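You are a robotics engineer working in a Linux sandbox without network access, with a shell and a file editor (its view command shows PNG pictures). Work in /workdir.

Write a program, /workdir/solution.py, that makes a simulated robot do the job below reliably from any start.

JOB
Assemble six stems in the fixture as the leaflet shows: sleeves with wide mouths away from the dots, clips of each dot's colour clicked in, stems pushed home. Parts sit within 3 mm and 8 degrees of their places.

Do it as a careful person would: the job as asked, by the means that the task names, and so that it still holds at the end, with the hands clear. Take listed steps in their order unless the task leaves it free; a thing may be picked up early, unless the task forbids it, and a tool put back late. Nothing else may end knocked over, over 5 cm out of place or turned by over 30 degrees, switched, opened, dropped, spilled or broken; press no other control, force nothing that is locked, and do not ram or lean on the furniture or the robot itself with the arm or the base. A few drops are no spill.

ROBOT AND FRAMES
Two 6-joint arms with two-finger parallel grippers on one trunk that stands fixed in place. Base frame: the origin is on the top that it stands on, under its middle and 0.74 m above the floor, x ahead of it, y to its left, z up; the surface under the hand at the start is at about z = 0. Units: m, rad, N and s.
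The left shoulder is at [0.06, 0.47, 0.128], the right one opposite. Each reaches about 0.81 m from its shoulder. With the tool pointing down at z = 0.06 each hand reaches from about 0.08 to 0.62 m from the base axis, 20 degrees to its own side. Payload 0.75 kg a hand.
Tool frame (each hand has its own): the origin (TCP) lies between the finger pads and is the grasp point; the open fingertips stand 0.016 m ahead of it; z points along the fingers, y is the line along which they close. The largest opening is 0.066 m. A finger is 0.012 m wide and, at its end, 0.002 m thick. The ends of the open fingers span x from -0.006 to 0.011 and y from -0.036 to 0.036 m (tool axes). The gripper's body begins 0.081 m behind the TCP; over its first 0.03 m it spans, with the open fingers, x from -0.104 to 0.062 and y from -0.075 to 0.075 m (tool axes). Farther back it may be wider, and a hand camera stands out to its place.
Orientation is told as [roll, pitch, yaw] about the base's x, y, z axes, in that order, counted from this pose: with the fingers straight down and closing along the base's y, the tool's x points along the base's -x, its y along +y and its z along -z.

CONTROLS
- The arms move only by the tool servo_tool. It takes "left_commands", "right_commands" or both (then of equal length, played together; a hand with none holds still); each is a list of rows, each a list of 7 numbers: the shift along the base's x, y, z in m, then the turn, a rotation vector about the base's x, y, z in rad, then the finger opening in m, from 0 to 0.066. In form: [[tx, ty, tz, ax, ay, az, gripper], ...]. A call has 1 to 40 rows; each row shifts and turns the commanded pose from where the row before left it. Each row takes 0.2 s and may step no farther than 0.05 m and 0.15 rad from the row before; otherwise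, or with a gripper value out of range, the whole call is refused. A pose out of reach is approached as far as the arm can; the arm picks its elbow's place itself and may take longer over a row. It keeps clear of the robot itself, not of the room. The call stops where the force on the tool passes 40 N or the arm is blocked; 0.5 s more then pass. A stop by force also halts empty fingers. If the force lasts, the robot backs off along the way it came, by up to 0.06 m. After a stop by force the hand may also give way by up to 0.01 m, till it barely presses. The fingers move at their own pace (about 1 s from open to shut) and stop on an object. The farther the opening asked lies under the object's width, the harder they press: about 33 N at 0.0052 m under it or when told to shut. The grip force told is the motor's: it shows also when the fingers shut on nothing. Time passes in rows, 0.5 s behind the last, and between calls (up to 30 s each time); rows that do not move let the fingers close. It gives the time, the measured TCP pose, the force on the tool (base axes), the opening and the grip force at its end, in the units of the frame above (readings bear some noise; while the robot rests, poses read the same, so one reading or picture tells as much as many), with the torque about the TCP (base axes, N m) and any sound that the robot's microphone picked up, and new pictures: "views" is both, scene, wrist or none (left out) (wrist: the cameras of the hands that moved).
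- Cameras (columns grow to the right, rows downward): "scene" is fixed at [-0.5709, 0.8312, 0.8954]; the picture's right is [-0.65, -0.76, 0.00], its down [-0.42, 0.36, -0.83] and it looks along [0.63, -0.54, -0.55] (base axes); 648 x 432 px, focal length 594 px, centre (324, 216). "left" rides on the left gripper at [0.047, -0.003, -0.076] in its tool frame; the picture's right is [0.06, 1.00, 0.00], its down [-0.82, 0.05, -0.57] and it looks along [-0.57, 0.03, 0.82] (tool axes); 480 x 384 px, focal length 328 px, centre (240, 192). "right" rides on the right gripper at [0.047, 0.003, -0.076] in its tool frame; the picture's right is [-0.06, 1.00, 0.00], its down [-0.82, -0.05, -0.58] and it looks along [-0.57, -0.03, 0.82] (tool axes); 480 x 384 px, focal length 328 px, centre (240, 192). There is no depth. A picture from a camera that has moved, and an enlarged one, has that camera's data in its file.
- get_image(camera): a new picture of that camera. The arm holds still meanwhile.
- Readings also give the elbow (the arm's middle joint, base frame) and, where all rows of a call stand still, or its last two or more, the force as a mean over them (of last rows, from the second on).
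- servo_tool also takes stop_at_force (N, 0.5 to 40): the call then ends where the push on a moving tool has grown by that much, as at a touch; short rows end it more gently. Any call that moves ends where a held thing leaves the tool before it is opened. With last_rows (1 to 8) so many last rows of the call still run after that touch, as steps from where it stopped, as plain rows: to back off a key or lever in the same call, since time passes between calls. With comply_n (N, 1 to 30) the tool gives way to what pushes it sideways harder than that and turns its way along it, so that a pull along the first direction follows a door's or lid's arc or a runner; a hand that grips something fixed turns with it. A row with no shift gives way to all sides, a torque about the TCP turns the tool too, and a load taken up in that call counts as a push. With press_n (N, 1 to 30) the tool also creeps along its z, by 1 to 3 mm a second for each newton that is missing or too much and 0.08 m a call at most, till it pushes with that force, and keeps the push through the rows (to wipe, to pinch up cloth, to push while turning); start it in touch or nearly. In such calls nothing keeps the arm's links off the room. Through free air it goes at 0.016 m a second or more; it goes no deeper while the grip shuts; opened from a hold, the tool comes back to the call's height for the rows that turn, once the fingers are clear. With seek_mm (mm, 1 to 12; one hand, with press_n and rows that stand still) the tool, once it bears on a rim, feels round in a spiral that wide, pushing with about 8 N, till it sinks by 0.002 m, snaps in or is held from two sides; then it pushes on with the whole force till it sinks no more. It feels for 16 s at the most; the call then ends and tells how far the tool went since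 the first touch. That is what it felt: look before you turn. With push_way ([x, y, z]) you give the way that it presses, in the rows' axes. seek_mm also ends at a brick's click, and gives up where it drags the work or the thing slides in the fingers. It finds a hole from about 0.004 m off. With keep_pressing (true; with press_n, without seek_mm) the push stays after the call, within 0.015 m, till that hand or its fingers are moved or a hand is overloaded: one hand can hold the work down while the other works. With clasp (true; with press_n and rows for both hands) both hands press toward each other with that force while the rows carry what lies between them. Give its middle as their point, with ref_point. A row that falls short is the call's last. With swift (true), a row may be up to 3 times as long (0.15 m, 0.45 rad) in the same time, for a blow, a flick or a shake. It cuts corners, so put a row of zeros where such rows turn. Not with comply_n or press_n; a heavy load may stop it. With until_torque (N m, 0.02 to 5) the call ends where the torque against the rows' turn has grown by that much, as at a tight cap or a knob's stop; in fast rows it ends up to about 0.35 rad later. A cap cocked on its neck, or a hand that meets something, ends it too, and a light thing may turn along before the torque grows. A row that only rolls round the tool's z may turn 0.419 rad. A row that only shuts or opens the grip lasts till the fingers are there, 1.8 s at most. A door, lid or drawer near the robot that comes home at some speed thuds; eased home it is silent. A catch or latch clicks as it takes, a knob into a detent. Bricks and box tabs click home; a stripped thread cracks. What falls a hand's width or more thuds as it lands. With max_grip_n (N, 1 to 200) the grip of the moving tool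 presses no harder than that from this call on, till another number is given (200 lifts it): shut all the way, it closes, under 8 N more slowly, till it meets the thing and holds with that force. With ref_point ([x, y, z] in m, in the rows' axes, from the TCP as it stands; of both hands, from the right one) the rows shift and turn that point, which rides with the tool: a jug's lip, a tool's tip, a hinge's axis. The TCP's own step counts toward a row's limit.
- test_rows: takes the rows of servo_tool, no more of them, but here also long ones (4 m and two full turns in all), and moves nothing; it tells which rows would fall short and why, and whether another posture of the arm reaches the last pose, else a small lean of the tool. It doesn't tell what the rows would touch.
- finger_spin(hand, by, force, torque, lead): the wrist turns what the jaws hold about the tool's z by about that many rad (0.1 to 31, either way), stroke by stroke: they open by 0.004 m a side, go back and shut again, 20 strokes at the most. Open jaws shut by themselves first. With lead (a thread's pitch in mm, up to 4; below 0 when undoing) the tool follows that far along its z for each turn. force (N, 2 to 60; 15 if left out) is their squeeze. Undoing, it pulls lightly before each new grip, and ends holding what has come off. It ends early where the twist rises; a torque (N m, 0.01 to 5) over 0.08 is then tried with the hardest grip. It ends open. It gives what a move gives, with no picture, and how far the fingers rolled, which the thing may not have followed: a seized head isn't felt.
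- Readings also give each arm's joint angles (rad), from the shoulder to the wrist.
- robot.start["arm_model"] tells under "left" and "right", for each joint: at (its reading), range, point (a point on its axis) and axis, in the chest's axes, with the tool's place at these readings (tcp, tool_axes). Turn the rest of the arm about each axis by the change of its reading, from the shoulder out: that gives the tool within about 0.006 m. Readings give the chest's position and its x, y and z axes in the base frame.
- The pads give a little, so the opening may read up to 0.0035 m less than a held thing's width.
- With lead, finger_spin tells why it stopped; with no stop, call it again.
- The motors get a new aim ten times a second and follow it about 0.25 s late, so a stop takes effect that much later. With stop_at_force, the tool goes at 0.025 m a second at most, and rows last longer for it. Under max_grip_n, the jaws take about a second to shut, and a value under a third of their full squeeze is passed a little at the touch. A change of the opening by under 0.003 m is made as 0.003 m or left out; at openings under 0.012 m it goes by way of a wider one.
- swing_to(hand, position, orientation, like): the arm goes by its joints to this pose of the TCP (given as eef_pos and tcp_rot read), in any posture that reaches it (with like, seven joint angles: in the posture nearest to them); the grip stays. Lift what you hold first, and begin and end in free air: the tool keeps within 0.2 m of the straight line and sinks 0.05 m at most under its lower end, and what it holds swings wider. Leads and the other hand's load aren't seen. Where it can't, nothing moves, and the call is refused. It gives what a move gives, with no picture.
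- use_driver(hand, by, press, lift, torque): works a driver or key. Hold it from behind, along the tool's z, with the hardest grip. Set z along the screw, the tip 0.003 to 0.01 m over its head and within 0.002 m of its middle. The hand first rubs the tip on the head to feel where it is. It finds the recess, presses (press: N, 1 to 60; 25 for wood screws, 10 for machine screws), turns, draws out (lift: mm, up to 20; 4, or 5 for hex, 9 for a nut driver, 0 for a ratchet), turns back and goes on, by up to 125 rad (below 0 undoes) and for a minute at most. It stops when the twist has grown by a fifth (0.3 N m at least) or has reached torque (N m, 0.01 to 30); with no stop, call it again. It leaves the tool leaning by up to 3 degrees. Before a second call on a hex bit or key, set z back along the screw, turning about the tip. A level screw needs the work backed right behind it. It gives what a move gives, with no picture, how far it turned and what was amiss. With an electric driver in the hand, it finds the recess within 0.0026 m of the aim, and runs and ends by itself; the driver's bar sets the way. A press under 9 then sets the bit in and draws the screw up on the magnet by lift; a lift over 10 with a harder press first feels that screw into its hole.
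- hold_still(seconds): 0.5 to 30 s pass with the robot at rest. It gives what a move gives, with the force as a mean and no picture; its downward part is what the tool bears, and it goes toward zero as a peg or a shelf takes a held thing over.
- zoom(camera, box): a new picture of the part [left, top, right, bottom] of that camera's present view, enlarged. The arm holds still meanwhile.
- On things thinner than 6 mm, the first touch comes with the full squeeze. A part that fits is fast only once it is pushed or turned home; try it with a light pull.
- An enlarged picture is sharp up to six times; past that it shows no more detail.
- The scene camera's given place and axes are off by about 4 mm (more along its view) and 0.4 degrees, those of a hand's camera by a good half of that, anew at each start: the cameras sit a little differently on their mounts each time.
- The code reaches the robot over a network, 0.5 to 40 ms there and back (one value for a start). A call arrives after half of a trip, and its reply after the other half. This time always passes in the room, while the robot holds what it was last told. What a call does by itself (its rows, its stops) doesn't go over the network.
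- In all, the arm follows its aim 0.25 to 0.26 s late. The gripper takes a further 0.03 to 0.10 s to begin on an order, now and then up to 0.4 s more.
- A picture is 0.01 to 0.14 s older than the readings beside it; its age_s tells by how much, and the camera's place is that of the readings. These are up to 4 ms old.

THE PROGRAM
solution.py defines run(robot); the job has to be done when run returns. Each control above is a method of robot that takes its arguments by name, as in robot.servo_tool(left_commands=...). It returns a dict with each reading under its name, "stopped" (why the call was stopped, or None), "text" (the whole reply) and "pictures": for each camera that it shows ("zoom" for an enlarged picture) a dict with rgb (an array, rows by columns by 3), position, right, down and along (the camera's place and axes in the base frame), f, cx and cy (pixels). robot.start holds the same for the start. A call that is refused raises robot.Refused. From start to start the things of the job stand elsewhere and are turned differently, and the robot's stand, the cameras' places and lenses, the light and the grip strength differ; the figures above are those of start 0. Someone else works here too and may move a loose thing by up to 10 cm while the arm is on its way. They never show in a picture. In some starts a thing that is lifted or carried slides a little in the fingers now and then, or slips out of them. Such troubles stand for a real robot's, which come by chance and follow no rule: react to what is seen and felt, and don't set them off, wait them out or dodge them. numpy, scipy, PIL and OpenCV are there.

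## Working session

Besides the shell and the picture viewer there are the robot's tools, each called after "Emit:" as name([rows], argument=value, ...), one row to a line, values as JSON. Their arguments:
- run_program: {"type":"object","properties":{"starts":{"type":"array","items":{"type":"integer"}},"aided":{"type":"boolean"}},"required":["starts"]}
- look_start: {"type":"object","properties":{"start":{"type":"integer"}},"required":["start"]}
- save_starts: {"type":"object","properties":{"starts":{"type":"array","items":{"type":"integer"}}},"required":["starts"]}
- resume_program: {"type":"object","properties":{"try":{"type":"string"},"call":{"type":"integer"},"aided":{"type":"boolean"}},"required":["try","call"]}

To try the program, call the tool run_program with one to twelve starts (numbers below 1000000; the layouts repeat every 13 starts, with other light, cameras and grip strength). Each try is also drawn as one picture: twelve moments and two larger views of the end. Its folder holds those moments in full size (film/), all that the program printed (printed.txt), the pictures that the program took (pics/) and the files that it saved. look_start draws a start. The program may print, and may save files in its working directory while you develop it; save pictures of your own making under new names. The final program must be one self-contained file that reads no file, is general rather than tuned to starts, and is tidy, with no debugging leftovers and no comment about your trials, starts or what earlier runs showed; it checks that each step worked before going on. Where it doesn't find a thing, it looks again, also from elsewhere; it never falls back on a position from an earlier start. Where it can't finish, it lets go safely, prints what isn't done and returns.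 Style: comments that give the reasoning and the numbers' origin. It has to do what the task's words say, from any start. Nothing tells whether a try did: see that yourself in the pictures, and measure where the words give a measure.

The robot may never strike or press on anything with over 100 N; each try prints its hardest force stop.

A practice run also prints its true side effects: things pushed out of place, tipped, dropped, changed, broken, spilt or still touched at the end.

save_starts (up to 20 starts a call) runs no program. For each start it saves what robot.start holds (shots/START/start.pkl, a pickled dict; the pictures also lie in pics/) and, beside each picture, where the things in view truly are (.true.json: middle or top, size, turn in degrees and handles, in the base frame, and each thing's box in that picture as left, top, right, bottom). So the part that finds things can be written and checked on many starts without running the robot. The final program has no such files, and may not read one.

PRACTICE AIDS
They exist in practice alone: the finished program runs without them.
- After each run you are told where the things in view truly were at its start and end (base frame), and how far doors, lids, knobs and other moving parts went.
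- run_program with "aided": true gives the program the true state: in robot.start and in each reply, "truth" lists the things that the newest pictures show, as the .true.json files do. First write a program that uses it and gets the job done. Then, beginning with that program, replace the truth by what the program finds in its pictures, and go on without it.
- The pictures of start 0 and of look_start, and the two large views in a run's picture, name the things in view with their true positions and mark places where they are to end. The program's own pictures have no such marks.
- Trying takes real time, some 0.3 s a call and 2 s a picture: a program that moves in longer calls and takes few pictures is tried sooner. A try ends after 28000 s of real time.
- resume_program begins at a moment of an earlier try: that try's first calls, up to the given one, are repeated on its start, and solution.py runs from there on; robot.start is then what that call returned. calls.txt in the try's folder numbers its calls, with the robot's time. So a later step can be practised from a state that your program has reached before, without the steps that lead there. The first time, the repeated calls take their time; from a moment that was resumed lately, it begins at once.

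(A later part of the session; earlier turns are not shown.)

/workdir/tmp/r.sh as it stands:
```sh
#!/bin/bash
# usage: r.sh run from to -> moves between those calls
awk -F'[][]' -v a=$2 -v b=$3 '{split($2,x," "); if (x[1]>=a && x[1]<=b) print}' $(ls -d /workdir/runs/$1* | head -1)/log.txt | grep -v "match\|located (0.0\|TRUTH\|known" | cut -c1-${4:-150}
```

```bash
cd /workdir; tmp/r.sh 054_start160 183 209 210
```

```text
[183 361s]   r 16 [ 236.5 -450.2  103.8] g66  -> [ 422.3 -430.6  223. ] F [-6.4, -1.3, -2.5] w65.7 
[183 361s]   go (94.9,-434.4,199.4|0.0,0.0,-0.7) off [6.  1.9 5.5]
[184 365s]   l 15 [-179.8  -76.2 -143.4] g66  -> [242.9 352.1  82.5] F [4.0, -1.3, 0.5] w65.9 
[184 365s]   go (-69.3,355.5,55.0|0.0,-9.0,-90.1) off [-2.9 -0.6  8. ]
[185 365s]   located (-67.7,298.2,5.5|-0.0,0.3,-90.1) score 0.85 hand (-69.3,355.4,66.1|-0.9,-11.2,-90.2)
[186 366s]   l 4 [  0.4  -3.2 -39.4] g66  -> [241.4 348.6  45.2] F [1.2, 0.5, 2.8] w65.9 
[186 366s]   go (-67.6,351.6,31.9|0.0,-9.0,-90.1) off [-3.1  0.6 -3.1]
[187 366s]   located (-67.6,298.3,5.5|0.0,0.3,-90.0) score 0.82 hand (-70.7,351.9,28.3|-0.8,-9.0,-89.7)
[188 368s]   l 4 [  2.8  -2.3 -10. ] g26  -> [245.2 345.3  35.3] F [1.1, 0.3, 3.0] w26.0 
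[188 368s]   go (-67.7,349.6,18.1|0.0,-9.0,-90.0) off [ 0.8 -1.3  0.2]
[189 369s]   l 2 [-0.7  0.6 -7. ] g26  -> [244.8 345.6  28.3] F [1.4, -0.5, 2.9] w26.0 
[189 369s]   go (-67.7,348.5,11.2|0.0,-9.0,-90.0) off [ 0.5 -0.2 -0. ]
[190 370s]   l 2 [ 0.  -0.2 -2. ] g26  -> [244.9 345.6  26. ] F [0.6, -0.1, 3.2] w26.0 
[190 370s]   go (-67.2,347.9,9.2|0.4,-8.9,-90.1) off [ 0.   0.2 -0.4]
[191 371s]   l 1 [-0.  -0.5 -3. ] g26  -> [245.  344.6  23.6] F [1.4, 0.7, 2.5] w26.0 
[192 371s]   l 1 [-0.  -0.5 -3. ] g26  -> [245.9 343.8  20.7] F [1.1, -0.1, 3.3] w26.0 
[193 372s]   l 1 [-0.  -0.5 -3. ] g26  -> [246.  343.8  19.7] F [-0.8, 4.6, 16.5] w26.5 
[194 373s]   l 1 [0.  0.4 2.4] g26  -> [246.  343.8  19.8] F [0.0, 2.4, 10.3] w26.2 
[194 373s]   felt (-66.2,346.0,2.5|0.4,-9.2,-90.1)
[195 374s]   l 1 [0. 0. 0.] g0 {'max_grip_n': 200} -> [243.1 343.3  19.6] F [-3.8, 3.5, 12.3] w7.8 
[196 375s]   l 4 [ 4.4 -3.8 23.8] g0  -> [243.1 342.3  36.3] F [-1.3, -0.3, -4.1] w7.8 
[196 375s]   go (-69.2,345.8,18.5|-0.2,-8.9,-90.0) off [ 0.4 -0.4  0.7]
[197 377s]   l 5 [ 0.8  9.3 35.6] g0  -> [243.4 349.4  71.8] F [-0.1, -2.2, -3.1] w7.8 
[197 377s]   go (-67.7,355.4,55.0|0.0,-9.0,-90.0) off [-0.4 -2.2 -0.2]
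[198 378s]   l 4 [-0.2  5.  35.1] g0  -> [243.  353.6 105.4] F [-1.0, -0.6, -3.8] w7.8 
[198 378s]   go (-68.1,358.9,90.0|-0.0,-9.2,-90.4) off [-0.1 -0.7 -1.5]
[199 380s]   l 6 [ 35.9 -45.6  -4.8] g0  -> [282.7 311.2 103.5] F [-4.2, 3.7, -1.8] w7.8 
[199 380s]   go (-28.7,317.7,90.0|0.1,0.0,-84.8) off [ 2.1  2.3 -2. ]
[200 382s]   l 11 [ -94.  -265.     6.7] g0  -> [235.1 141.  100.8] F [2.9, -7.6, -0.6] w7.8 {'stopped': 'stopped in row 8 (left hand): the force on the tool passed its limit at 40 N (the readings are from afte
[200 382s] MISHAP the left arm was stopped
[202 383s]   l 3 [ 0.8 -1.8 13.9] g0  -> [233.5 144.6 108.4] F [0.1, -0.5, -4.9] w7.8 
[202 383s]   go (-70.0,150.6,90.0|1.9,-2.3,-85.5) off [-1.1  3.4  0.6]
[203 386s]   l 6 [-45.9 -99.7  -6.7] g0  -> [188.8  43.8 106.1] F [1.4, -4.4, 0.8] w0.0 {'stopped': 'stopped in row 6 (left hand): the held thing left the tool; the commanded pose is now the measured one', 'hea
[203 386s] MISHAP the stem has slipped out
[205 387s]   l 3 [ 0.6 -1.2 12.7] g0  -> [188.2  45.8 108.8] F [0.8, 0.2, -4.4] w0.0 
[205 387s]   go (-116.0,52.1,90.0|0.1,-9.0,-90.4) off [-0.5  1.4 -2.1]
[206 389s]   l 10 [28.1 23.5 72.4] g66  -> [219.7  68.6 190.3] F [-3.3, 9.4, -2.7] w65.7 
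[206 389s]   go (-81.3,82.4,178.5|0.0,15.0,-120.0) off [ 1.4 -1.  -1.7]
[208 393s]   l 5 [  4.5   4.4 -38.9] g66  -> [220.7  69.1 148.1] F [4.0, -9.1, 1.5] w65.7 
[208 393s]   go (-79.7,78.4,127.4|0.0,0.0,-120.0) off [-1.8  0.6  2.3]
[209 393s]  CHOSE ('stem', '(-219.6,194.5,5.5|0.0,0.0,129.7)', 'left', 4.1, '(-48.3,0.0,-3.0|0.0,-12.0,0.0)', 'square')
```

```bash
cd /workdir; grep -E "^\[(200|201|203|204) " runs/054_start160/log.txt | cut -c1-700; ls runs/054_start160/*.jpg; sed -n '/def route/,/def viewpoint/p' dev/p5_plan.py
```

```text
[200 382s]   l 11 [ -94.  -265.     6.7] g0  -> [235.1 141.  100.8] F [2.9, -7.6, -0.6] w7.8 {'stopped': 'stopped in row 8 (left hand): the force on the tool passed its limit at 40 N (the readings are from after the stop); the commanded pose is now the measured one'}
[200 382s] MISHAP the left arm was stopped
[201 382s] TRUTH [('gresle', [272, -191, 13], -84.0, 0), ('oraste', [206, 293, 6], -91.0, 1), ('gresle', [0, -272, 13], 98.0, 0), ('oraste', [245, 150, 79], -83.0, 37), ('gresle', [494, -407, 13], 162.0, 0), ('oraste', [97, 195, 6], 130.0, 1), ('gresle', [195, 1, 43], -90.0, 0), ('oraste', [312, 252, 6], -93.0, 1), ('gresle', [389, -231, 13], -32.0, 0), ('oraste', [374, 320, 6], -95.0, 1), ('gresle', [294, -335, 13], 179.0, 0), ('oraste', [483, 374, 6], 114.0, 1), ('redcli', [183, -178, 20], -93.0, 0), ('redcli', [195, -2, 55], -91.0, 0), ('lea', [584, 2, 133], -90.0, 0), ('cliboa', [178, -272, 8], -93.0, 0)]
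[203 386s]   l 6 [-45.9 -99.7  -6.7] g0  -> [188.8  43.8 106.1] F [1.4, -4.4, 0.8] w0.0 {'stopped': 'stopped in row 6 (left hand): the held thing left the tool; the commanded pose is now the measured one', 'heard': 'thud'}
[203 386s] MISHAP the stem has slipped out
[204 386s] TRUTH [('gresle', [272, -191, 13], -84.0, 0), ('oraste', [206, 293, 6], -91.0, 1), ('gresle', [0, -272, 13], 98.0, 0), ('oraste', [193, 178, 7], -59.0, 90), ('gresle', [494, -407, 13], 162.0, 0), ('oraste', [97, 195, 6], 130.0, 1), ('gresle', [195, 1, 43], -90.0, 0), ('oraste', [312, 252, 6], -93.0, 1), ('gresle', [389, -231, 13], -32.0, 0), ('oraste', [374, 320, 6], -95.0, 1), ('gresle', [294, -335, 13], 179.0, 0), ('oraste', [483, 374, 6], 114.0, 1), ('redcli', [183, -178, 20], -93.0, 0), ('redcli', [195, -2, 55], -91.0, 0), ('cliboa', [178, -272, 8], -93.0, 0), ('lea', [584, 2, 133], -90.0, 0)]
runs/054_start160/scene104.jpg
runs/054_start160/scene1087.jpg
runs/054_start160/scene1290.jpg
runs/054_start160/scene132.jpg
runs/054_start160/scene144.jpg
runs/054_start160/scene201.jpg
runs/054_start160/scene204.jpg
runs/054_start160/scene374.jpg
runs/054_start160/scene387.jpg
runs/054_start160/scene690.jpg
runs/054_start160/scene930.jpg
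runs/054_start160/scene948.jpg
    def route(self, arm, goal):
        """Hand poses that lead to a goal in free air: up if need be, then straight across if
        that is free, else by way of one pose in the open in front of the arm's base."""
        load = []
        if arm.load:
            kind = arm.load.kind
            ends = product(np.linspace(-0.53, 0.53, 7) * kind.length, (-0.7 * kind.width, 0.7 * kind.width), [-0.6 * kind.width])
            load = [apply(arm.held, list(ends))]
        start = arm.hand
        if start[2, 3] < 50 or self.strain(arm, start, arm.q, load) == np.inf:
            start = self.above(arm, start)

        def free(a, b):
            return all(q is not None and (self.strain(arm, hand, q, load) < np.inf or norm(gap(hand, goal)[:3]) < 1)
                       for hand, q in arm.along(a, b))

        if free(start, goal):
            return [start, goal]
        inward = -np.sign(arm.pivots[0, 1])
        vias = [arm.base @ shift(*arm.pivots[0, :2]) @ turn(z=inward * swing * DEG) @ hand_pose(radius, 0, z, yaw * DEG)
                for swing, radius, z, yaw in product((15, 35, 55, 70), (260, 340, 420), (CRUISE, 180), range(-150, 151, 50))]
        vias.sort(key=lambda via: sum(norm(d[:3]) + 60 * norm(d[3:]) for d in (gap(start, via), gap(via, goal))))
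        for via in vias:
            if self.strain(arm, via, arm.joints_for(via), load) < np.inf and free(start, via) and free(via, goal):
                return [start, via, goal]
        raise Mishap(f"the {arm.side} arm finds no free way")
```

View /workdir/runs/054_start160/scene201.jpg

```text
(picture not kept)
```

```bash
cd /workdir; cat dev/p1_geom.py dev/p2_vision.py
```

```text
"""Assembles six stems in their fixture: a sleeve into each cradle, a clip of the dot's colour
into the sleeve's pocket, and a stem through both.

The arms are soft, and their readings are off by more than the parts' play, so the hand cameras
guide all of it. Edge models of the things are matched to the pictures, and a Kalman filter turns
each match into a better idea of where the hand is. Every step is checked, by sight, by the width
of the grip or by ear, and is done again if it has failed."""

from collections import namedtuple
from contextlib import suppress
from itertools import product

import cv2
import numpy as np
from scipy.linalg import block_diag
from scipy.spatial.transform import Rotation

# ----------------------------------------------------------------------------- poses
# Lengths are in mm throughout; only the calls to the robot use metres. A pose is a
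# 4 x 4 matrix, a twist is [shift in mm, rotation vector in rad].

DEG = np.pi / 180
DOWN = np.diag([-1.0, 1.0, -1.0])       # the tool's axes at roll = pitch = yaw = 0


def pose(R=None, p=(0, 0, 0)):
    T = np.eye(4)
    T[:3, 3] = p
    if R is not None:
        T[:3, :3] = R
    return T


def shift(x=0.0, y=0.0, z=0.0):
    return pose(None, (x, y, z))


def turn(x=0.0, y=0.0, z=0.0):
    return pose(cv2.Rodrigues(np.array([x, y, z], float))[0])


def inv(T):
    return pose(T[:3, :3].T, -T[:3, :3].T @ T[:3, 3])


def apply(T, points):
    return np.asarray(points, float) @ T[:3, :3].T + T[:3, 3]


def rotvec(T):
    return Rotation.from_matrix(T[:3, :3]).as_rotvec()


def twist(T):
    return np.r_[T[:3, 3], rotvec(T)]


def untwist(d):
    return shift(*d[:3]) @ turn(*d[3:])


def gap(A, B):
    """The twist in the base's axes that takes pose A to pose B."""
    return np.r_[B[:3, 3] - A[:3, 3], rotvec(B @ inv(A))]


def nudge(T, d):
    """Pose T moved by a twist in the base's axes."""
    return pose(turn(*d[3:])[:3, :3] @ T[:3, :3], T[:3, 3] + d[:3])


def heading(T):
    return np.arctan2(T[1, 0], T[0, 0])


def level(T, z=None):
    """Pose T laid flat, optionally at height z."""
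    return shift(T[0, 3], T[1, 3], T[2, 3] if z is None else z) @ turn(z=heading(T))


def spread(x, y, z, roll, pitch, yaw):
    """Standard deviations of a pose along and about its own axes, from mm and degrees."""
    return np.array([x, y, z, roll * DEG, pitch * DEG, yaw * DEG])


def near(seen, wanted, limits):
    return seen is not None and bool((np.abs(twist(inv(wanted) @ seen)) < limits).all())


def norm(v):
    return float(np.linalg.norm(v))


def axes_pose(axes, p):
    U, _, V = np.linalg.svd(np.array(axes, float).T)    # the readings are rounded
    return pose(U @ V, p)


# ----------------------------------------------------------------------------- shapes

class Shape:
    """A rigid thing as the edges that show in a picture and the solids that hide them."""

    def __init__(self, colour=None, solid=0.0):
        self.colour = colour
        self.core = np.outer(np.linspace(-solid, solid, 30 if solid else 0), (1, 0, 0))     # points inside it
        self.faces = []                     # flat sides: the normal, and points with their shades
        self.marks = np.zeros((0, 6))       # points on sharp edges, with their tangents
        self.boxes = np.zeros((0, 2, 3))
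        self.tubes = []                     # round bodies about x: x0, r0, x1, r1, points

    def line(self, a, b, count):
        a, b = np.array(a, float), np.array(b, float)
        points = a + np.outer((np.arange(count) + 0.5) / count, b - a)
        self._add(points, np.tile((b - a) / norm(b - a), (count, 1)))

    def chain(self, corners, counts):
        for i, count in enumerate(counts):
            self.line(corners[i], corners[(i + 1) % len(corners)], count)

    def arc(self, centre, u, v, radius, count, start=-180, end=180):
        a = (start + (end - start) * (np.arange(count)[:, None] + 0.5) / count) * DEG
        self._add(centre + radius * (np.cos(a) * u + np.sin(a) * v), np.cos(a) * v - np.sin(a) * u)

    def ring(self, x, radius, count, half=180):
        """A circle about x, or the part of it within `half` degrees of the top."""
        self.arc(np.array([x, 0, 0]), np.array([0, 0, 1]), np.array([0, 1, 0]), radius, count, -half, half)

    def box(self, a, b):
        self.boxes = np.vstack([self.boxes, [[np.minimum(a, b), np.maximum(a, b)]]])

    def tube(self, x0, r0, x1, r1, count):
        self.tubes.append((x0, r0, x1, r1, count))

    def face(self, normal, *grids):
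        """Each grid is lists of x, y and z, and the logarithm of its brightness there."""
        self.faces.append((np.array(normal), np.array([(*p, shade) for *axes, shade in grids for p in product(*axes)])))

    def _add(self, points, tangents):
        self.marks = np.vstack([self.marks, np.hstack([points, tangents])])

    def all_edges(self, eye):
        """The sharp edges and the outlines of the round bodies as seen from the eye."""
        rows = [self.marks]
        for x0, r0, x1, r1, count in self.tubes:
            slope = (r1 - r0) / (x1 - x0)
            cosine = (r0 + slope * (eye[0] - x0)) / np.hypot(eye[1], eye[2])
            t = (np.arange(count)[:, None] + 0.5) / max(count, 1)
            for side in (-1, 1):
                a = np.arctan2(eye[2], eye[1]) + side * np.arccos(np.clip(cosine, -1, 1))
                along = np.array([1, slope * np.cos(a), slope * np.sin(a)])
                first = np.array([x0, r0 * np.cos(a), r0 * np.sin(a)])
                rows.append(np.hstack([first + t * (x1 - x0) * along, np.tile(along / norm(along), (count, 1))]))
        return np.vstack(rows)

    def edges(self, eye):
        rows = self.all_edges(eye)
        return rows[~self.hides(rows[:, :3], eye)]

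    def hides(self, points, eye, margin=-0.3):
        """Which points a solid hides from the eye. Solids are grown by the margin: shrunk a
        little so as not to hide their own edges, grown to keep clear of another thing's."""
        way = eye - points
        way[np.abs(way) < 1e-6] = 1e-6
        hidden = np.zeros(len(points), bool)
        if len(self.boxes):
            a = (self.boxes[:, 0] - margin - points[:, None]) / way[:, None]
            b = (self.boxes[:, 1] + margin - points[:, None]) / way[:, None]
            near, far = np.minimum(a, b).max(2), np.maximum(a, b).min(2)
            hidden = ((far > near) & (far > 0)).any(1)
        for x0, r0, x1, r1, _ in self.tubes:
            a = (min(x0, x1) - margin - points[:, 0]) / way[:, 0]
            b = (max(x0, x1) + margin - points[:, 0]) / way[:, 0]
            near, far = np.maximum(np.minimum(a, b), 0), np.maximum(a, b)
            closest = -(points[:, 1:] * way[:, 1:]).sum(1) / (way[:, 1:] ** 2).sum(1)
            across = points[:, 1:] + np.clip(closest, near, far)[:, None] * way[:, 1:]
            hidden |= (far > near) & (np.hypot(*across.T) < min(r0, r1) + margin)
        return hidden


# ----------------------------------------------------------------------------- pictures

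FAINT = 0.03        # a slope of 3 % per pixel is half believed to be an edge: thrice the grain

# Colours as log(red / green), log(blue / green). They lie at least 0.28 apart, and a
# camera's cast shifts them by less than 0.1.
PALETTE = {"grey": (0, -0.03), "table": (-0.2, -0.22), "wood": (0.24, -0.36), "orange": (0.6, -0.66),
           "red": (0.75, -0.1), "green": (-0.52, -0.44), "blue": (-0.33, 0.42)}


class Picture:
    """A hand camera's picture. Points given to it are in the camera's own frame."""

    def __init__(self, data):
        self.rgb = np.asarray(data["rgb"])
        self.f = data["f"]
        self.centre = np.array([data["cx"], data["cy"]]) - 0.5
        self.size = np.array(self.rgb.shape[1::-1])
        # In logarithms a contrast does not depend on how bright the light is; the offset
        # keeps the grain of dark parts from counting as contrast.
        self.log = cv2.GaussianBlur(np.log(self.rgb.astype(np.float32) + 20), (0, 0), 0.7)
        self.free = np.ones(self.rgb.shape[:2], np.uint8)
        self._maps = self._colours = None

    def project(self, points):
        return points[..., :2] / np.maximum(points[..., 2:], 1) * self.f + self.centre

    def rays(self, pixels):
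        flat = (np.asarray(pixels, float) - self.centre) / self.f
        return np.concatenate([flat, np.ones_like(flat[..., :1])], -1)

    def cover(self, polygon):
        """Leave out what lies behind this polygon, and 3 px of blur round it."""
        corners = np.round(self.project(polygon)).astype(np.int32)
        cv2.fillPoly(self.free, [corners], 0)
        cv2.polylines(self.free, [corners], True, 0, 6)

    def shows(self, pixels):
        i = np.clip(np.round(pixels).astype(int), 0, self.size - 1)
        return (i > 2).all(-1) & (i < self.size - 3).all(-1) & (self.free[i[..., 1], i[..., 0]] > 0)

    def colours(self):
        """For each pixel, the index of the nearest colour of the palette."""
        if self._colours is None:
            log = np.log(cv2.GaussianBlur(self.rgb.astype(np.float32), (0, 0), 1.0) + 10)
            tint = log[..., [0, 2]] - log[..., 1:2]
            self._colours = ((tint[:, :, None] - np.float32(list(PALETTE.values()))) ** 2).sum(3).argmin(2)
        return self._colours

    def share(self, colour, points):
        """What share of these points shows this colour; 0 if hardly any is in view."""
        pixels = self.project(points)
        u, v = np.round(pixels[self.shows(pixels)]).astype(int).T
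        return float(np.mean(self.colours()[v, u] == list(PALETTE).index(colour))) if len(u) > len(points) / 4 else 0.0

    def overlap(self, colour, pixels):
        """Intersection over union of these pixels' hull and this colour's patch round it."""
        hull = cv2.convexHull(np.float32(pixels))[:, 0]
        middle = (hull.min(0) + hull.max(0)) / 2
        inner, outer = (cv2.fillPoly(np.zeros_like(self.free), [np.int32(np.round(middle + scale * (hull - middle)))], 1) & self.free
                        for scale in (1, 2))
        patch = outer & (self.colours() == list(PALETTE).index(colour))
        return (inner & patch).sum() / ((inner | patch).sum() + 1)

    def patches(self, camera, colour, length, width, height):
        """Poses in the world, best first, where a level rectangle of this size has this
        colour and its surroundings have not. Which end is which is left open."""
        like = self.colours() == list(PALETTE).index(colour)
        layers = np.dstack([like * self.free, self.free]).astype(np.float32)
        distance = (height - camera[2, 3]) / camera[2, 2]
        cell = max(distance / 200, min(width / 6, 5))
        count = int(2.2 * distance / cell)
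        lens = np.array([[self.f, 0, self.centre[0]], [0, self.f, self.centre[1]], [0, 0, 1]])
        margin = min(0.45 * width + 2, 10)
        boxes = [(int((length + m) / cell) | 1, int((width + m) / cell) | 1) for m in (0, 2 * margin, 4 * margin)]
        found = []
        for yaw in np.linspace(0, np.pi, int(np.clip(2.5 * length / width, 16, 72)), endpoint=False):
            plane = shift(*apply(camera, (0, 0, distance))) @ turn(z=yaw) @ shift(-count * cell / 2, -count * cell / 2)
            warp = lens @ (inv(camera) @ plane)[:3, [0, 1, 3]] * [cell, cell, 1]
            flat = cv2.warpPerspective(layers, warp, (count, count), flags=cv2.WARP_INVERSE_MAP | cv2.INTER_LINEAR)
            inner, middle, outer = (cv2.boxFilter(flat, -1, box, normalize=False, borderType=cv2.BORDER_CONSTANT)
                                    for box in boxes)
            ring, in_view = outer - middle, inner[..., 1] / np.prod(boxes[0])
            score = (inner[..., 0] / (inner[..., 1] + 1e-3) - ring[..., 0] / (ring[..., 1] + 1e-3)) * np.sqrt(np.abs(in_view))
            score = cv2.GaussianBlur(score * (in_view > 0.5), (0, 0), 0.6)
            for v, u in np.argwhere((score > 0.45) & (score >= cv2.dilate(score, np.ones(boxes[0][::-1])))):
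                found.append((score[v, u], plane @ shift(u * cell, v * cell)))
        kept = []
        for _, T in sorted(found, key=lambda item: -item[0]):
            if not any((np.abs(apply(inv(other), T[:3, 3])[:2]) < (0.6 * length, width + 4)).all() for other in kept):
                kept.append(T)
        return kept

    def edge_maps(self):
        """For eight directions, how surely each pixel lies on an edge with that normal."""
        if self._maps is None:
            gx, gy = cv2.Sobel(self.log, -1, 1, 0) / 8, cv2.Sobel(self.log, -1, 0, 1) / 8
            xx, xy, yy = (gx * gx).mean(2), (gx * gy).mean(2), (gy * gy).mean(2)
            self._maps = []
            for a in np.arange(8) * np.pi / 4:
                swing = (xx - yy) / 2 * np.float32(np.cos(a)) + xy * np.float32(np.sin(a))
                across, along = (np.sqrt(np.maximum((xx + yy) / 2 + s * swing, 0)) for s in (1, -1))
                excess = np.maximum(across - along, 0) ** 2
                self._maps.append(excess / (excess + np.float32(FAINT ** 2)) * self.free)
        return self._maps

    def nearest_edges(self, pixels, normals, sigma):
        """How far along each normal the likeliest edge lies, and how likely it is."""
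        reach = np.ceil(2.5 * sigma) + 1
        steps = np.arange(-reach - 1, reach + 1.01, 0.5)
        line = pixels[:, None] + normals[:, None] * steps[:, None]
        beside = normals[:, None, ::-1] * [-1, 1]
        profile = sum(cv2.remap(self.log, (line + s * beside).astype(np.float32), None, cv2.INTER_LINEAR,
                                borderMode=cv2.BORDER_REPLICATE) for s in (-1.5, 0, 1.5)) / 3
        slope = np.sqrt((((profile[:, 4:] - profile[:, :-4]) / 2) ** 2).mean(2))
        before, here, after = slope[:, :-2], slope[:, 1:-1], slope[:, 2:]
        offsets = steps[3:-3] + 0.25 * (before - after) / np.minimum(before - 2 * here + after, -1e-9)
        peaks = (here >= before) & (here > after) & (here > FAINT / 3) & self.shows(line[:, 3:-3])
        likely = peaks * here ** 2 / (here ** 2 + FAINT ** 2) * np.exp(-0.5 * (offsets / sigma).clip(-9, 9) ** 2)
        best = np.arange(len(pixels)), likely.argmax(1)
        return np.where(likely[best] > 0, offsets[best], 0), likely[best]


class Match:
    """Fits a shape's edges to a picture, starting from a guess of its pose in the camera.

    The guess comes with a covariance along the shape's own axes. Blockers are other things
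    (shape, pose in the camera) that may hide parts of it. Afterwards `pose` is the result,
    `information` what the picture alone tells about it, `score` the share of the edges in
    view that are there, `seen` their number and `whole` their share of all that face the camera."""

    def __init__(self, picture, shape, guess, covariance, blockers=()):
        self.picture, self.shape, self.blockers = picture, shape, blockers
        self.guess, self.covariance = guess, covariance
        self.pose, self.information = guess, np.zeros((6, 6))
        self.score, self.seen, self.whole, self.merit = 0.0, 0, 0.0, -np.inf
        for start, sigma in self._starts():
            self._refine(start, sigma)

    def _unblocked(self, points):
        keep = points[:, 2] > 20
        for shape, place in self.blockers:
            keep &= ~shape.hides(apply(inv(place), points), inv(place)[:3, 3], 0.7)
        return keep

    def _view(self, T):
        """The edge points in sight: pixels, normals, and the pixels' derivatives by a twist."""
        edges = self.shape.edges(inv(T)[:3, 3])
        edges = edges[self._unblocked(apply(T, edges[:, :3]))]
        points = apply(T, edges[:, :3])
        pixels = self.picture.project(points)
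        lens = np.concatenate([np.tile(np.eye(2), (len(points), 1, 1)), -points[:, :2, None] / points[:, 2:, None]], 2)
        by_shift = lens @ T[:3, :3] * (self.picture.f / points[:, 2, None, None])
        tangents = (by_shift @ edges[:, 3:, None])[..., 0]
        normals = tangents[:, ::-1] * [1, -1] / (np.linalg.norm(tangents, axis=1, keepdims=True) + 1e-9)
        return pixels, normals, np.concatenate([by_shift, np.cross(edges[:, None, :3], by_shift)], 2)

    def _starts(self):
        """Where the guess is looser than an edge search can span, try a grid of poses within
        2.5 sigma, each at every shift in the picture, and start from the best few."""
        pixels, normals, slopes = self._view(self.guess)
        inside = self.picture.shows(pixels)
        if inside.sum() < 10:
            return []
        root = np.linalg.cholesky(self.covariance)
        slopes = slopes[inside] @ root
        across = (normals[inside, None] @ slopes)[:, 0]
        if norm(across) / np.sqrt(len(across)) < 1.2:
            return [(self.guess, 2.0)]
        shifting = slopes.mean(0)
        others = np.linalg.svd(shifting)[2][2:].T
        _, sizes, modes = np.linalg.svd(across @ others / np.sqrt(len(across)), full_matrices=False)
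        pitch = 2.0
        while np.prod(2 * np.floor(2.5 * sizes / pitch) + 1) > 130:
            pitch *= 1.1
        axes = [np.arange(-np.floor(2.5 * s / pitch), np.floor(2.5 * s / pitch) + 1) * pitch / max(s, 1e-9) for s in sizes]
        grid = np.stack(np.meshgrid(*axes), -1).reshape(-1, 4)
        grid = grid[np.linalg.norm(grid, axis=1) < 3] @ modes @ others.T
        reach = int(min(3 * np.linalg.norm(shifting, axis=1).max() + 2, 60))
        maps = [np.pad(cv2.GaussianBlur(m, (0, 0), 0.5 * pitch), 2 * reach) for m in self.picture.edge_maps()]
        moves = np.stack(np.meshgrid(*[np.arange(-reach, reach + 1)] * 2), -1) @ np.linalg.pinv(shifting).T
        found = []
        for deviation in grid:
            pixels, normals, _ = self._view(self.guess @ untwist(root @ deviation))
            kinds = np.round(np.arctan2(normals[:, 1], normals[:, 0]) * 8 / np.pi).astype(int) % 8
            near = ((pixels > -reach) & (pixels < self.picture.size + reach - 1)).all(1)
            stride = near.sum() // 250 + 1
            votes = np.zeros(moves.shape[:2], np.float32)
            for (u, v), kind in zip(np.round(pixels[near][::stride]).astype(int) + reach, kinds[near][::stride]):
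                votes += maps[kind][v:v + 2 * reach + 1, u:u + 2 * reach + 1]
            votes *= stride * np.exp(-0.01 * ((moves + deviation) ** 2).sum(2))
            best = np.unravel_index(votes.argmax(), votes.shape)
            found.append((votes[best], deviation + moves[best]))
        found.sort(key=lambda item: -item[0])
        return [(self.guess @ untwist(root @ deviation), 1.2 * pitch) for _, deviation in found[:4]]

    def _refine(self, T, first_sigma):
        """Gauss-Newton steps on the edges' offsets, with an ever narrower search."""
        # A seventh unknown is how many pixels fatter shade and blur make the thing look,
        # lest that be taken for its being nearer.
        stiffness, fat = block_diag(np.linalg.inv(self.covariance), 1 / 0.5 ** 2), 0.0
        for sigma in np.r_[np.geomspace(first_sigma, 1.0, 6), 1.0, 1.0]:
            outline, normals, slopes = self._view(T)
            inside = self.picture.shows(outline)
            if inside.sum() < 10:
                return
            pixels, normals = outline[inside], normals[inside]
            outward = np.sign(((pixels - pixels.mean(0)) * normals).sum(1))
            offsets, likely = self.picture.nearest_edges(pixels + fat * outward[:, None] * normals, normals, sigma)
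            rows = np.c_[(normals[:, None] @ slopes[inside])[:, 0], outward]
            deviation, step = np.r_[twist(inv(self.guess) @ T), fat], np.zeros(7)
            # Neighbouring points err alike, so together they count as 40 at most, of 0.4 px each.
            trust = likely * min(1, 40 / len(rows)) / 0.4 ** 2
            for _ in range(3):
                weights = trust / (1 + ((offsets - rows @ step) / (0.7 * sigma)) ** 2)
                normal = rows.T * weights @ rows
                step = np.linalg.solve(normal + stiffness, rows.T @ (weights * offsets) - stiffness @ deviation)
            T, fat = T @ untwist(step[:6]), fat + step[6]
        information = normal[:6, :6] - np.outer(normal[6, :6], normal[6, :6]) / (normal[6, 6] + stiffness[6, 6])
        # A long thing may be fitted to a shadow, but then the table shows through it.
        core = apply(T, self.shape.core)
        score, weight = likely.mean() * (1 - self.picture.share("table", core[self._unblocked(core)])), len(likely)
        # A clip's edges are much the same from all sides, so its colour has to decide.
        # Glare may wash out half of it, though.
        if self.shape.faces:
            share, shading = self._likeness(T)
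            score *= min(1, 2 * share)
            weight = self.picture.overlap(self.shape.colour, outline) ** 3 * (max(share, 0.5) * shading) ** 2
        merit = weight * score ** 2 * np.exp(-0.005 * deviation @ stiffness @ deviation)
        if merit > self.merit:
            self.pose, self.information, self.merit = T, information, merit
            self.score, self.seen, self.whole = score, len(likely), inside.mean()

    def _likeness(self, T):
        """From 0 to 1, how well the colour of the faces in sight fits, and how well their shades."""
        eye, samples, misfits = inv(T)[:3, 3], [], []
        for normal, face in self.shape.faces:
            points = apply(T, face[:, :3])
            pixels = self.picture.project(points)
            keep = self.picture.shows(pixels) & self._unblocked(points)
            if normal @ eye > 0.45 * norm(eye) and keep.sum() > 3:
                u, v = np.round(pixels[keep]).astype(int).T
                misfit = self.picture.log[v, u].mean(1) - face[keep, 3]
                samples += list(points[keep])
                misfits += list(misfit - misfit.mean())
        if not samples:
            return 0.0, 0.0
        # Shadows and gloss alone make a misfit of about 0.15.
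        return self.picture.share(self.shape.colour, np.array(samples)), 1 / (1 + (max(np.std(misfits) - 0.15, 0) / 0.2) ** 2)
```

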